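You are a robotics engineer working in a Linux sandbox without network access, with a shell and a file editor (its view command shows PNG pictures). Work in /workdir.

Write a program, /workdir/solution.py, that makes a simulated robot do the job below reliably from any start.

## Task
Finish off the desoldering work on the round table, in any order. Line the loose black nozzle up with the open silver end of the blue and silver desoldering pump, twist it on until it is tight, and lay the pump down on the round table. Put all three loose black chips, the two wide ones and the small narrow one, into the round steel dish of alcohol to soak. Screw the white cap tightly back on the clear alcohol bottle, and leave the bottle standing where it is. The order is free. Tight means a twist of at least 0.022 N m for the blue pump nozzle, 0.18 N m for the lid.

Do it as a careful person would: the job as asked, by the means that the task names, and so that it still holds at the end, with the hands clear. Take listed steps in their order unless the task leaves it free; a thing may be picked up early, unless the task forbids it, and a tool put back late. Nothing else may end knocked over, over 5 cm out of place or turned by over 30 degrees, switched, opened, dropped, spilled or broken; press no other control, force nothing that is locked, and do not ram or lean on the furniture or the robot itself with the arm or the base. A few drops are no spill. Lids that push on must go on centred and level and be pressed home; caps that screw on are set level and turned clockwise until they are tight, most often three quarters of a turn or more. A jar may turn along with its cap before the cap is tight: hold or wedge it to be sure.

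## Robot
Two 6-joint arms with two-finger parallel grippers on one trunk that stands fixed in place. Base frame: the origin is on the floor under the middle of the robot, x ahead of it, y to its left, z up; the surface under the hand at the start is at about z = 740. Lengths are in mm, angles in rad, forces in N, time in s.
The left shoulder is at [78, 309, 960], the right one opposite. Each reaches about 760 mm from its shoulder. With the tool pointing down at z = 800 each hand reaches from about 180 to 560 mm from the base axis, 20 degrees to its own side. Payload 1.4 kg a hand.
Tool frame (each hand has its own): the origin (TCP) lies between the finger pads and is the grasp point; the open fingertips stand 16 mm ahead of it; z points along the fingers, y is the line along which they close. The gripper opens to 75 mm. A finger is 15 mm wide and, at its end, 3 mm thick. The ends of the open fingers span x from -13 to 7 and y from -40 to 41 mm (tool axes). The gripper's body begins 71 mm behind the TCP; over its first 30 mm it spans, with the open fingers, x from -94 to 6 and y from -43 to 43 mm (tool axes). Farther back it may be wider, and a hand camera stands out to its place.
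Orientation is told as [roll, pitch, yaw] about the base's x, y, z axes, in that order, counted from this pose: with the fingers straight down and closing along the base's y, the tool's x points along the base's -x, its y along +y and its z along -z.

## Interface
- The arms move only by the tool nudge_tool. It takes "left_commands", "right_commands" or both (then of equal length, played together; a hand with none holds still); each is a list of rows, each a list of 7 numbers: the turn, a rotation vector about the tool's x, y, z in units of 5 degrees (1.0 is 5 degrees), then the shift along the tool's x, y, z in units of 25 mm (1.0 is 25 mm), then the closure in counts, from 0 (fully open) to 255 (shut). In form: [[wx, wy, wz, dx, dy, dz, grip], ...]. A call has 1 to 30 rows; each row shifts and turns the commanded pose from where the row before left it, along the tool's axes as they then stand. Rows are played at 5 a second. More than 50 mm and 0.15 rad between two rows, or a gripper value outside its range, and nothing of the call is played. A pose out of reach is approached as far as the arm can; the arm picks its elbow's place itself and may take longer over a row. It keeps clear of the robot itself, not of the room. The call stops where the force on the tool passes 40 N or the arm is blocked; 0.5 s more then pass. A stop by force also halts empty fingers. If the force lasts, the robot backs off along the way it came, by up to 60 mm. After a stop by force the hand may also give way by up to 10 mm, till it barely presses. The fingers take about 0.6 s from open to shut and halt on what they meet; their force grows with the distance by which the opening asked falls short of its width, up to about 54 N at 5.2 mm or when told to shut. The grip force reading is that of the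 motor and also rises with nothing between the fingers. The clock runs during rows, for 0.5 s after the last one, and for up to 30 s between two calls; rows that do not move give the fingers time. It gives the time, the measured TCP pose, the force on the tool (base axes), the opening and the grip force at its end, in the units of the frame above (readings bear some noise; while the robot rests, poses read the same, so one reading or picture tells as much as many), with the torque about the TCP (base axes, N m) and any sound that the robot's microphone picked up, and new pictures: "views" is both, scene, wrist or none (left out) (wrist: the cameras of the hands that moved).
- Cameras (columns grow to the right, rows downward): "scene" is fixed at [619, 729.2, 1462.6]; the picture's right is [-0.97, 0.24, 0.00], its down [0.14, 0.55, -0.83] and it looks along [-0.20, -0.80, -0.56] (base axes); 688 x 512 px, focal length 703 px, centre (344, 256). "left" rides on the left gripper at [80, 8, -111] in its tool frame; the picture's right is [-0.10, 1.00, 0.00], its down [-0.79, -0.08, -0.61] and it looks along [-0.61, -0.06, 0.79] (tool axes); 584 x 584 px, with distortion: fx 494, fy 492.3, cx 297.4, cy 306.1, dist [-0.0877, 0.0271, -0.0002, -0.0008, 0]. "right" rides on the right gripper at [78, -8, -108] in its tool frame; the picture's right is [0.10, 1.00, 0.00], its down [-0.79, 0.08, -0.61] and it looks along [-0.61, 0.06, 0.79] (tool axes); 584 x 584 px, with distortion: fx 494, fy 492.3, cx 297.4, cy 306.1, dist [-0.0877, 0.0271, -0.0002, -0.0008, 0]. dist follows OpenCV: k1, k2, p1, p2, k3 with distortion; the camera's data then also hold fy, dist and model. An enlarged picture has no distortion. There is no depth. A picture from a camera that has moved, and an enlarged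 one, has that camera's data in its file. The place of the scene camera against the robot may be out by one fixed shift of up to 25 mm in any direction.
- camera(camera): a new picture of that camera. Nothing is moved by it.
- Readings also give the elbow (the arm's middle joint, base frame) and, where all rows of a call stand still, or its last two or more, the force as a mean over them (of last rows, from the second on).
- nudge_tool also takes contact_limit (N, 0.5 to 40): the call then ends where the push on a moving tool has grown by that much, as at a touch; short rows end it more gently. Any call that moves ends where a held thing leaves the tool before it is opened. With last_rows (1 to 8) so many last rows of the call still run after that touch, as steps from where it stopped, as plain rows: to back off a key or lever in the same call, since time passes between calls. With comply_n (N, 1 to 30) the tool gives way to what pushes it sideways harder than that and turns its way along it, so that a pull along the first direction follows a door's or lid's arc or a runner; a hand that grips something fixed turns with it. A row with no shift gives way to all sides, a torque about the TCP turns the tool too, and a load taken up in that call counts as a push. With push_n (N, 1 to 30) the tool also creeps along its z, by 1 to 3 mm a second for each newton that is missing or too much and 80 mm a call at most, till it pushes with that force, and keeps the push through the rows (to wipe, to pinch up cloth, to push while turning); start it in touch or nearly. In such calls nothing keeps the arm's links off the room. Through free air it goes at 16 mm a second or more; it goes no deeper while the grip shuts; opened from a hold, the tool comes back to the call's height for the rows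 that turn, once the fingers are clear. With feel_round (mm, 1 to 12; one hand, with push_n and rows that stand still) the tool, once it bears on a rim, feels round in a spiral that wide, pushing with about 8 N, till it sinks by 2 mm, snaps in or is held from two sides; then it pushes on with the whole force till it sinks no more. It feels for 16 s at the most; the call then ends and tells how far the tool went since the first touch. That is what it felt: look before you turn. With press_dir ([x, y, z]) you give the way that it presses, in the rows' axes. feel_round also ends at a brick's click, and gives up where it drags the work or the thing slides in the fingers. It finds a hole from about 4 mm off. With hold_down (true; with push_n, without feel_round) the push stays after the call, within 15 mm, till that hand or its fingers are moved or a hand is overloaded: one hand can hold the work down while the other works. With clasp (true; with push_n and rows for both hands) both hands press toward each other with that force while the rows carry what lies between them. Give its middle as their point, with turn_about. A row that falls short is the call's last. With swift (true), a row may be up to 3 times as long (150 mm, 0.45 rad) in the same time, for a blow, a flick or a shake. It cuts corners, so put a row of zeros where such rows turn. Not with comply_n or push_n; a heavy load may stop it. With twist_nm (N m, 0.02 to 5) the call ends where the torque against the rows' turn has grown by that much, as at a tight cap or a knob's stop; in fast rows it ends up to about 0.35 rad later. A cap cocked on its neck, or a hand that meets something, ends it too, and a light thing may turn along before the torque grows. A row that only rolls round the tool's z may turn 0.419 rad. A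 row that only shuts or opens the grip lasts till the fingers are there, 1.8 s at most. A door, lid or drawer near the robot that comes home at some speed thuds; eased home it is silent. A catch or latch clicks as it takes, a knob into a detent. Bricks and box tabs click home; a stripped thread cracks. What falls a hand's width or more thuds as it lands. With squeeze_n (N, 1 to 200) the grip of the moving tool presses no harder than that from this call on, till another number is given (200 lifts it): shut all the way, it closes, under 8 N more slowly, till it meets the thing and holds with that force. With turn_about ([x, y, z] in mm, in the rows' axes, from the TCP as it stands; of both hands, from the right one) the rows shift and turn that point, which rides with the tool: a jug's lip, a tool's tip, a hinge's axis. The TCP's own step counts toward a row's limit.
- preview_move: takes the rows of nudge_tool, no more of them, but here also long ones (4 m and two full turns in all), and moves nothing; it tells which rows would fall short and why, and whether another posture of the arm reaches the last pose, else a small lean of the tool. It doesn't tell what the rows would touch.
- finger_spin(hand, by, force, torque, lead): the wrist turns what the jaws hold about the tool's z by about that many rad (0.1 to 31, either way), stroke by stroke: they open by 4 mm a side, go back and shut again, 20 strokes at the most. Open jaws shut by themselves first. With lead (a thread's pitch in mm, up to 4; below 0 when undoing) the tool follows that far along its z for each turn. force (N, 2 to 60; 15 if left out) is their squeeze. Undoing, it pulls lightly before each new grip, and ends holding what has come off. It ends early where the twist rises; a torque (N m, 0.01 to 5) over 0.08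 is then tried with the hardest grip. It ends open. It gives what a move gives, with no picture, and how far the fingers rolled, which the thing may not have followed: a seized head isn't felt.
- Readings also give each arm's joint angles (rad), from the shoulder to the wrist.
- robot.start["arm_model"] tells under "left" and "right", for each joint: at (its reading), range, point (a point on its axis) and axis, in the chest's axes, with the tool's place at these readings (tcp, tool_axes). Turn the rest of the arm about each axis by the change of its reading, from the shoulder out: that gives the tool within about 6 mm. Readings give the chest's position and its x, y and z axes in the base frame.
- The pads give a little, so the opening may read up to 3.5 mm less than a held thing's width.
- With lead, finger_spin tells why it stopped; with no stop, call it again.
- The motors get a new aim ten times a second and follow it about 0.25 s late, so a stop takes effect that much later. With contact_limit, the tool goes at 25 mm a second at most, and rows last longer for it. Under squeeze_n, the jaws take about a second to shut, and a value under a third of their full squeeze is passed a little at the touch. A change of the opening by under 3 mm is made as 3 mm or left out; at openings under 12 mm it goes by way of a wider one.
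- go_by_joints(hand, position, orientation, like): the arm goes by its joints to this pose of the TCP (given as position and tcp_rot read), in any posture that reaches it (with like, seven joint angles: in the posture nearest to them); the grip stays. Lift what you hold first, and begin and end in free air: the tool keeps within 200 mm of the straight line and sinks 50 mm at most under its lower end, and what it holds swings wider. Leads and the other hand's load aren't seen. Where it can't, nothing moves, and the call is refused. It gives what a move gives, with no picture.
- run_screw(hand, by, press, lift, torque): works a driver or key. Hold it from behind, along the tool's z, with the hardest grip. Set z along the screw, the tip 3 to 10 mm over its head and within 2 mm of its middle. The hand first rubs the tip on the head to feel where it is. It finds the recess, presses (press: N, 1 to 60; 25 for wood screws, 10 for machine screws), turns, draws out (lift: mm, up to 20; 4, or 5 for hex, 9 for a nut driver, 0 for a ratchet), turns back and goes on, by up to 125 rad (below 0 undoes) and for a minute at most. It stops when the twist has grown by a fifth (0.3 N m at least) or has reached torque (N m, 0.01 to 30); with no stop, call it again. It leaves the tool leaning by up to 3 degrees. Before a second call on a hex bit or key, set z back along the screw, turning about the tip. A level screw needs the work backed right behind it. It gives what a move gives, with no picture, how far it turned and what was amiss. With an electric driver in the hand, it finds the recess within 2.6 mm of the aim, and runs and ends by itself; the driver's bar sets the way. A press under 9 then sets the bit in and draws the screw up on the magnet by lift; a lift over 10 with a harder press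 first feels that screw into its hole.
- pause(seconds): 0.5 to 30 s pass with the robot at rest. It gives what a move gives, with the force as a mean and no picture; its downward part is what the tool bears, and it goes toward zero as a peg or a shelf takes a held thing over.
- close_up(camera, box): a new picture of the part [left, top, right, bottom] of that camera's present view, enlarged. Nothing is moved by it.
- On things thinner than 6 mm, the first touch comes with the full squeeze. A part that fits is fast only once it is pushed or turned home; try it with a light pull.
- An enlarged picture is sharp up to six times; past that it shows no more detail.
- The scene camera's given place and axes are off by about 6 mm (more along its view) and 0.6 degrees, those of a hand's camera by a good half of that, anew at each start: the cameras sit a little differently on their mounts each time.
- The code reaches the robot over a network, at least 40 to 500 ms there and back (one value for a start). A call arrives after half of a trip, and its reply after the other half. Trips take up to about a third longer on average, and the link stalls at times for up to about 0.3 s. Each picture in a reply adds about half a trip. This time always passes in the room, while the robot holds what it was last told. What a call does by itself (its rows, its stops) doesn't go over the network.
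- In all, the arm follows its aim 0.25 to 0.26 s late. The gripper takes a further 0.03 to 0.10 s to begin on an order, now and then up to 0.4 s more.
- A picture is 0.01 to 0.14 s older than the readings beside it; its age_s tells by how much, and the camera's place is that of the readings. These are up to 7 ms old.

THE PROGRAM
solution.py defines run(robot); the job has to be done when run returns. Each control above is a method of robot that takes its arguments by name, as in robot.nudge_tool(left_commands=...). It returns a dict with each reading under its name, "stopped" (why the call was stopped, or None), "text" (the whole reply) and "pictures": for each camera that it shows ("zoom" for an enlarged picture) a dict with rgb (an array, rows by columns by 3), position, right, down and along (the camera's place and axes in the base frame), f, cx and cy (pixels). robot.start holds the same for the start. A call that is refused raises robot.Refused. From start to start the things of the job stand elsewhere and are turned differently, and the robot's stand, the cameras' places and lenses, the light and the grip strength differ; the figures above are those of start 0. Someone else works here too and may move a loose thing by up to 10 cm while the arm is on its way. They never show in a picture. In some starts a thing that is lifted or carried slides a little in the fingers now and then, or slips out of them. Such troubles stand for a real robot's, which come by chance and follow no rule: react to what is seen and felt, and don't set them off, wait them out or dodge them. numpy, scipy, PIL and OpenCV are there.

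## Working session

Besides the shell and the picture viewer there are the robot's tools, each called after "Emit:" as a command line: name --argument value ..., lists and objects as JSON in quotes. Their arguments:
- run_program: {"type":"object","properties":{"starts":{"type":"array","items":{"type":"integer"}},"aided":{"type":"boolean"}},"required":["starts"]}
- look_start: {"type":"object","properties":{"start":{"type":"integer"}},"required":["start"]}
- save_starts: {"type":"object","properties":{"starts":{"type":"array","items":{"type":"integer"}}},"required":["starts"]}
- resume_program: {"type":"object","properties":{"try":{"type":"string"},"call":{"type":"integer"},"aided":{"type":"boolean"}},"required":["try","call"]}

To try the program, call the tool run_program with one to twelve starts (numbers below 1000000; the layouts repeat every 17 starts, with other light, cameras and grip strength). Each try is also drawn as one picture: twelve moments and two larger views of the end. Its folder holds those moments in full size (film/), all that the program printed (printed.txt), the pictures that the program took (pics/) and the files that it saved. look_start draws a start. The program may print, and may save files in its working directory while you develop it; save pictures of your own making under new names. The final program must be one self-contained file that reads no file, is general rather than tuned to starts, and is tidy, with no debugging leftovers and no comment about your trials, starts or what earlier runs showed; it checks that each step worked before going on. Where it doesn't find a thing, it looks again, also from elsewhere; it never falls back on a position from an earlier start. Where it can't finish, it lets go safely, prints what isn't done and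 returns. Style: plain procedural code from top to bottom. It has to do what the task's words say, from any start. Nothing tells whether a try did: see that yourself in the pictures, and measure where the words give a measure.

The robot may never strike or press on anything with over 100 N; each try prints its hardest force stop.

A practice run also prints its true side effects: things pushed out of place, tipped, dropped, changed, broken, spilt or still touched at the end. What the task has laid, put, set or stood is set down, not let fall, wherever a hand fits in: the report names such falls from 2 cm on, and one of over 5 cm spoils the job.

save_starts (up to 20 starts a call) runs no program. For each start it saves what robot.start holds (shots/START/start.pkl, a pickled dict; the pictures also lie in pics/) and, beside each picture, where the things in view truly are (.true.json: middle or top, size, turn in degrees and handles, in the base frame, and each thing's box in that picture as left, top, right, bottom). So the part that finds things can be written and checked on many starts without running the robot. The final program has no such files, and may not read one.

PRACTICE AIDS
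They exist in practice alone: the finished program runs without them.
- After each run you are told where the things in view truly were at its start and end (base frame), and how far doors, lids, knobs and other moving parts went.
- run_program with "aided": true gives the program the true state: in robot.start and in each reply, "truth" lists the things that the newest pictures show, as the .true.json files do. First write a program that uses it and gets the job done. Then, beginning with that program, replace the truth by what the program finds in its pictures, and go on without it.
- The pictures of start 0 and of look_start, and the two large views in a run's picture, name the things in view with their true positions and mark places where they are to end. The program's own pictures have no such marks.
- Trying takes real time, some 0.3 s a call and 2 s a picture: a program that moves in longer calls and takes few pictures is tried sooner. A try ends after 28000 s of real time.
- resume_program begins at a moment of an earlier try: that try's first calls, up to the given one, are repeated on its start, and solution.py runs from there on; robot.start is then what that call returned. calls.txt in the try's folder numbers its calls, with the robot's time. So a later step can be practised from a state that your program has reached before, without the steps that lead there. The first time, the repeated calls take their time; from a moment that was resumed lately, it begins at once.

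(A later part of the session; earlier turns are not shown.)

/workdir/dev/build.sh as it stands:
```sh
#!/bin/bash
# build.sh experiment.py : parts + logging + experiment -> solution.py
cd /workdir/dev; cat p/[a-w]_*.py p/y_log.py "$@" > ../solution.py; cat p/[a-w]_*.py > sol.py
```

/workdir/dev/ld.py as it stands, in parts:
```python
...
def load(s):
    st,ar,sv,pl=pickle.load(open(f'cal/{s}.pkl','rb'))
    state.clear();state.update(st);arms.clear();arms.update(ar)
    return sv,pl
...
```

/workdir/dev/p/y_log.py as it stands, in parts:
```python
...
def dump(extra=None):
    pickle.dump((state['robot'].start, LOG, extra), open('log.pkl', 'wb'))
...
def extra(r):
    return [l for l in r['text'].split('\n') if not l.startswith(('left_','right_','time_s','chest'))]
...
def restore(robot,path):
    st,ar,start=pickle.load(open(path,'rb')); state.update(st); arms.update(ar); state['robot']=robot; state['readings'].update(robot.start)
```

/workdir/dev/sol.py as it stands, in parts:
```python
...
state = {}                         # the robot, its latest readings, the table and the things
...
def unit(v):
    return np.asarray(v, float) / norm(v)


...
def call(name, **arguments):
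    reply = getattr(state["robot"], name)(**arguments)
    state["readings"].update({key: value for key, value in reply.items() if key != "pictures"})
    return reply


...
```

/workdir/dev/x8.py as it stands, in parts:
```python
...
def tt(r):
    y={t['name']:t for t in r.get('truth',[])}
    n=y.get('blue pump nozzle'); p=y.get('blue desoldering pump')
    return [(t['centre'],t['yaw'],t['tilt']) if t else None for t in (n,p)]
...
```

View /workdir/dev/v.png

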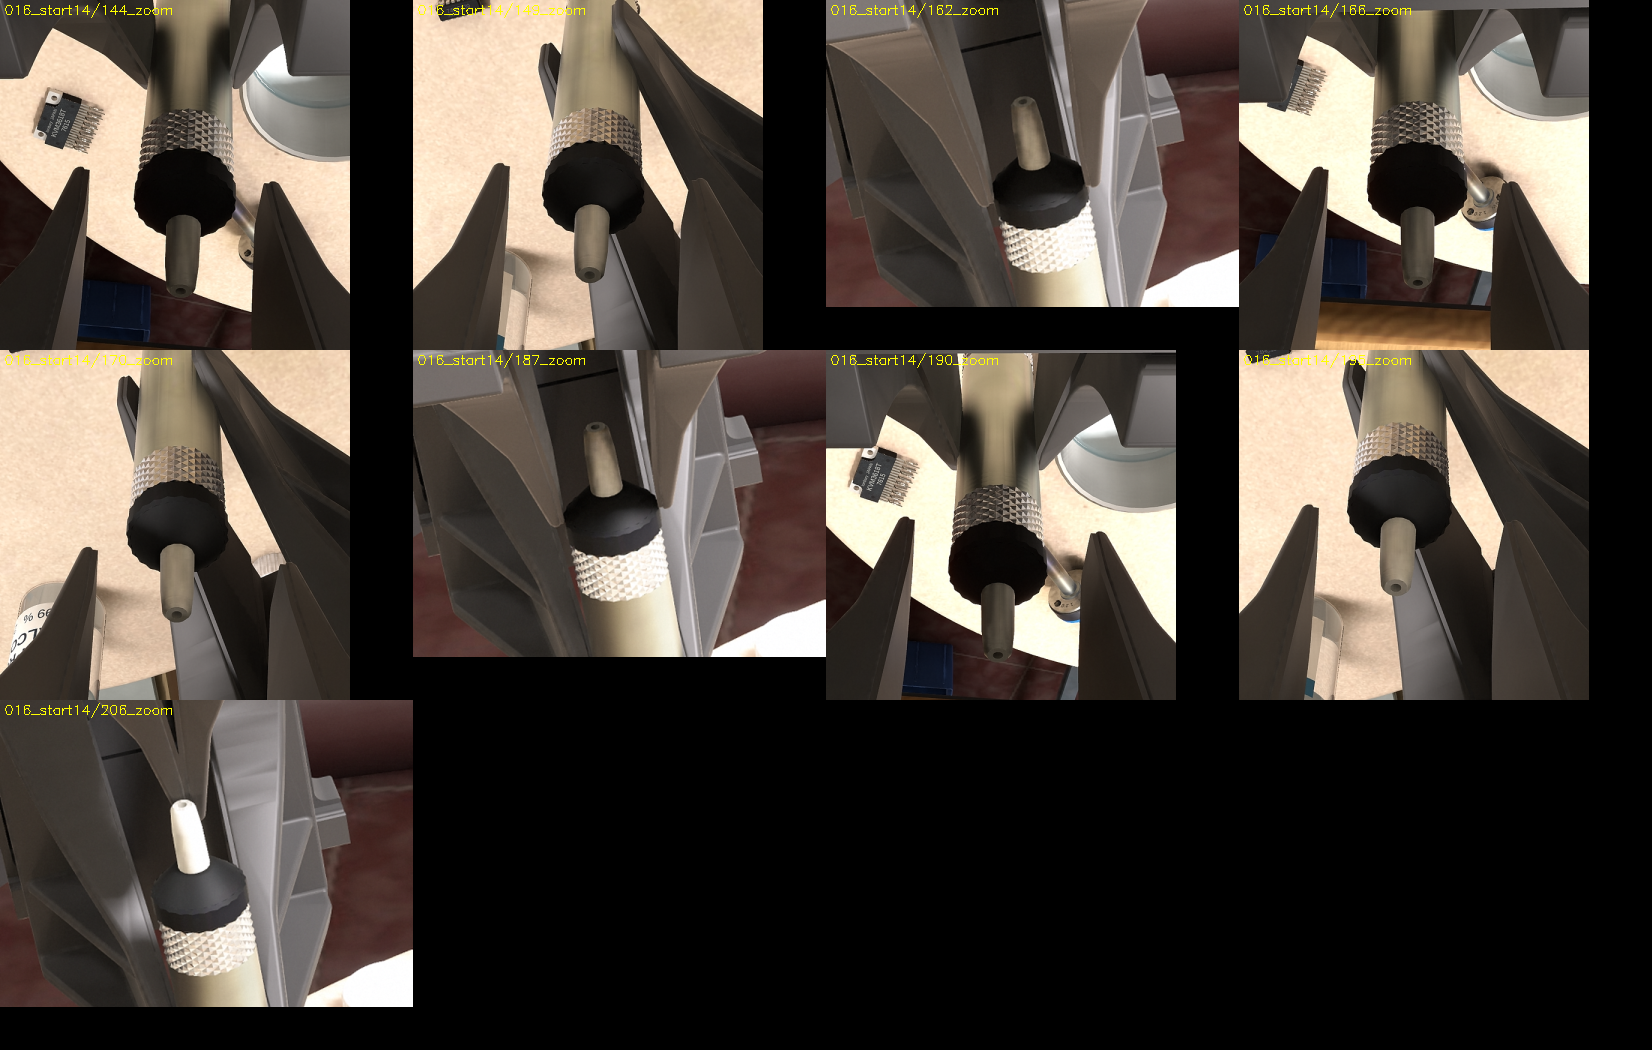

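```bash
cd /workdir/dev; python - <<'EOF'
import pickle
st,LOG,Z=pickle.load(open('../runs/016_start14/log.pkl','rb'))
s=set()
for n,a,r,p in LOG:
    for l in r['text'].split('\n'):
        if not l.startswith(('left_','right_','time_s','chest','right joints')): s.add(l[:100])
print(s, LOG[20][2].keys())
EOF
head -9 x8.py > x10.py; cat >> x10.py <<'EOF'
def run(robot):
  try:
    restore(robot,'/workdir/runs/016_start14/state.pkl'); h='right'
    M=np.array([374.7,-105.4,949.5]); o=np.array([2.11,.29,20.24]); a=unit([-.18,-.01,-.98]); g=255
    def rows(rs,**k):
        r=call('nudge_tool',right_commands=rs,turn_about=[float(c) for c in o],views='wrist',**k)
        print(k,r['right_moment'][2],r['left_moment'][2],r['left_tcp_rot'],r['right_joint angles'][6],[t[1] for t in tt(r)],r['stopped'],extra(r)[1:3])
    w=[*map(float,-a*1.0),0,0,0,g]; b=[*map(float,a*1.0),0,0,0,g]; z=[0,0,0,0,0,0,g]
    rows([w]*9+[z]*3,twist_nm=0.02)
    rows([w]*10+[z]*3,twist_nm=0.03)
    for t in (0.03,0.06,0.1):
        rows([b]+[z]*2); rows([w]*5+[z]*3,twist_nm=t)
  finally: dump()
EOF
./build.sh x10.py
```

```text
{'2.52 times; it has an f, cx and cy of its own', '2.66 times; it has an f, cx and cy of its own', '2.61 times; it has an f, cx and cy of its own', '2.63 times; it has an f, cx and cy of its own', 'taken', '9.14 times; it has an f, cx and cy of its own', 'stopped in row 1 (right hand): the held thing left the tool; the commanded pose is now the measured '} dict_keys(['stopped', 'text', '9.14 times; it has an f, cx and cy of its own', 'truth'])
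```

Emit:
resume_program --try "016_start14" --call 149 --aided true

```text
start 14: the program ran to its end; ended at 262 s after 8 calls; force stops 0; side effects: pump is still touched; pump/cap is still touched; picture: runs/017_start14/film.png
truly, at the start (base frame, mm): alcohol bottle middle [359.0, 146.0, 806.0], turned 79.0 degrees; salvaged KVM3618T driver chip middle [448.0, -232.0, 742.0], turned 119.0 degrees; wash dish middle [481.0, -99.0, 763.0], turned -45.0 degrees; salvaged KVM3618 driver chip middle [365.0, -86.0, 742.0], turned 135.0 degrees; logic chip middle [417.0, -20.0, 743.0], turned -144.0 degrees; blue desoldering pump middle [348.0, 21.0, 750.0], turned -52.0 degrees; round table top [495.0, 0.0, 740.0], turned -45.0 degrees; lid middle [255.0, 71.0, 748.0], turned -45.0 degrees; blue pump release button middle [360.0, 30.0, 761.0], slid to -0.0 (shut 0.0, open 2.0); blue pump plunger middle [399.0, 60.0, 753.0], slid to -0.0 (shut 0.0, open 26.0); blue pump nozzle middle [297.0, -85.0, 753.0], turned -45.0 degrees; newspaper middle [586.0, 100.0, 744.0], its own corners [[427.0, 76.0, 740.0], [454.0, 46.0, 740.0], [652.0, 227.0, 740.0], [626.0, 256.0, 740.0]], 57% lying open; blue soldering iron middle [588.0, -197.0, 755.0], turned -97.0 degrees; white pocket screwdriver middle [615.0, -75.0, 746.0], turned 174.0 degrees
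truly, at the end (base frame, mm): alcohol bottle middle [359.0, 146.0, 806.0], turned 79.0 degrees; salvaged KVM3618T driver chip middle [448.0, -232.0, 742.0], turned 119.0 degrees; wash dish middle [481.0, -99.0, 763.0], turned -45.0 degrees; salvaged KVM3618 driver chip middle [365.0, -86.0, 742.0], turned 135.0 degrees; logic chip middle [417.0, -20.0, 743.0], turned -144.0 degrees; blue desoldering pump middle [379.0, -107.0, 866.0], turned 55.0 degrees; round table top [495.0, 0.0, 740.0], turned -45.0 degrees; blue pump nozzle middle [378.0, -109.0, 956.0], turned 7.0 degrees; blue pump release button middle [370.0, -101.0, 852.0], slid to -0.0 (shut 0.0, open 2.0); blue pump plunger middle [377.0, -105.0, 803.0], slid to -0.0 (shut 0.0, open 26.0); lid middle [255.0, 71.0, 748.0], turned -45.0 degrees; white pocket screwdriver middle [615.0, -75.0, 746.0], turned 174.0 degrees; blue soldering iron middle [588.0, -197.0, 755.0], turned -97.0 degrees; newspaper middle [586.0, 100.0, 744.0], its own corners [[427.0, 76.0, 740.0], [454.0, 46.0, 740.0], [652.0, 227.0, 740.0], [626.0, 256.0, 740.0]], 57% lying open; set square middle [695.0, -33.0, 741.0], turned -45.0 degrees; blue iron cord middle [718.0, -344.0, 744.0]
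truly, parts that move: blue pump release button slides from 0 (shut) to 2 (open) mm: -0 at the start, -0 to -0 on the way, -0 at the end; blue pump plunger slides from 0 (shut) to 26 (open) mm: -0 at the start, -0 to -0 on the way, -0 at the end
{'twist_nm': 0.02} 0.04 0.0 [3.047, -1.529, 2.618] -0.457 [32.0, 57.0] None []
{'twist_nm': 0.03} -0.03 0.02 [3.084, -1.527, 2.578] -0.037 [8.0, 57.0] stopped in row 6 (right hand): the torque grew by the amount asked; the commanded pose is now the measured one ['stopped in row 6 (right hand): the torque grew by the amount asked; the commanded pose is now the measured one']
{} -0.11 -0.02 [3.086, -1.527, 2.576] -0.106 [12.0, 57.0] None []
{'twist_nm': 0.03} -0.02 -0.02 [3.086, -1.527, 2.574] -0.005 [8.0, 56.0] stopped in row 3 (right hand): the torque grew by the amount asked; the commanded pose is now the measured one ['stopped in row 3 (right hand): the torque grew by the amount asked; the commanded pose is now the measured one']
{} -0.07 -0.02 [3.084, -1.527, 2.574] -0.073 [12.0, 56.0] None []
{'twist_nm': 0.06} 0.02 0.01 [3.085, -1.527, 2.573] 0.044 [6.0, 56.0] stopped in row 3 (right hand): the torque grew by the amount asked; the commanded pose is now the measured one ['stopped in row 3 (right hand): the torque grew by the amount asked; the commanded pose is now the measured one']
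{} -0.07 0.0 [3.084, -1.527, 2.573] -0.031 [11.0, 56.0] None []
{'twist_nm': 0.1} -0.02 0.02 [3.084, -1.527, 2.573] 0.084 [7.0, 55.0] stopped in row 3 (right hand): the torque grew by the amount asked; the commanded pose is now the measured one ['stopped in row 3 (right hand): the torque grew by the amount asked; the commanded pose is now the measured one']
```

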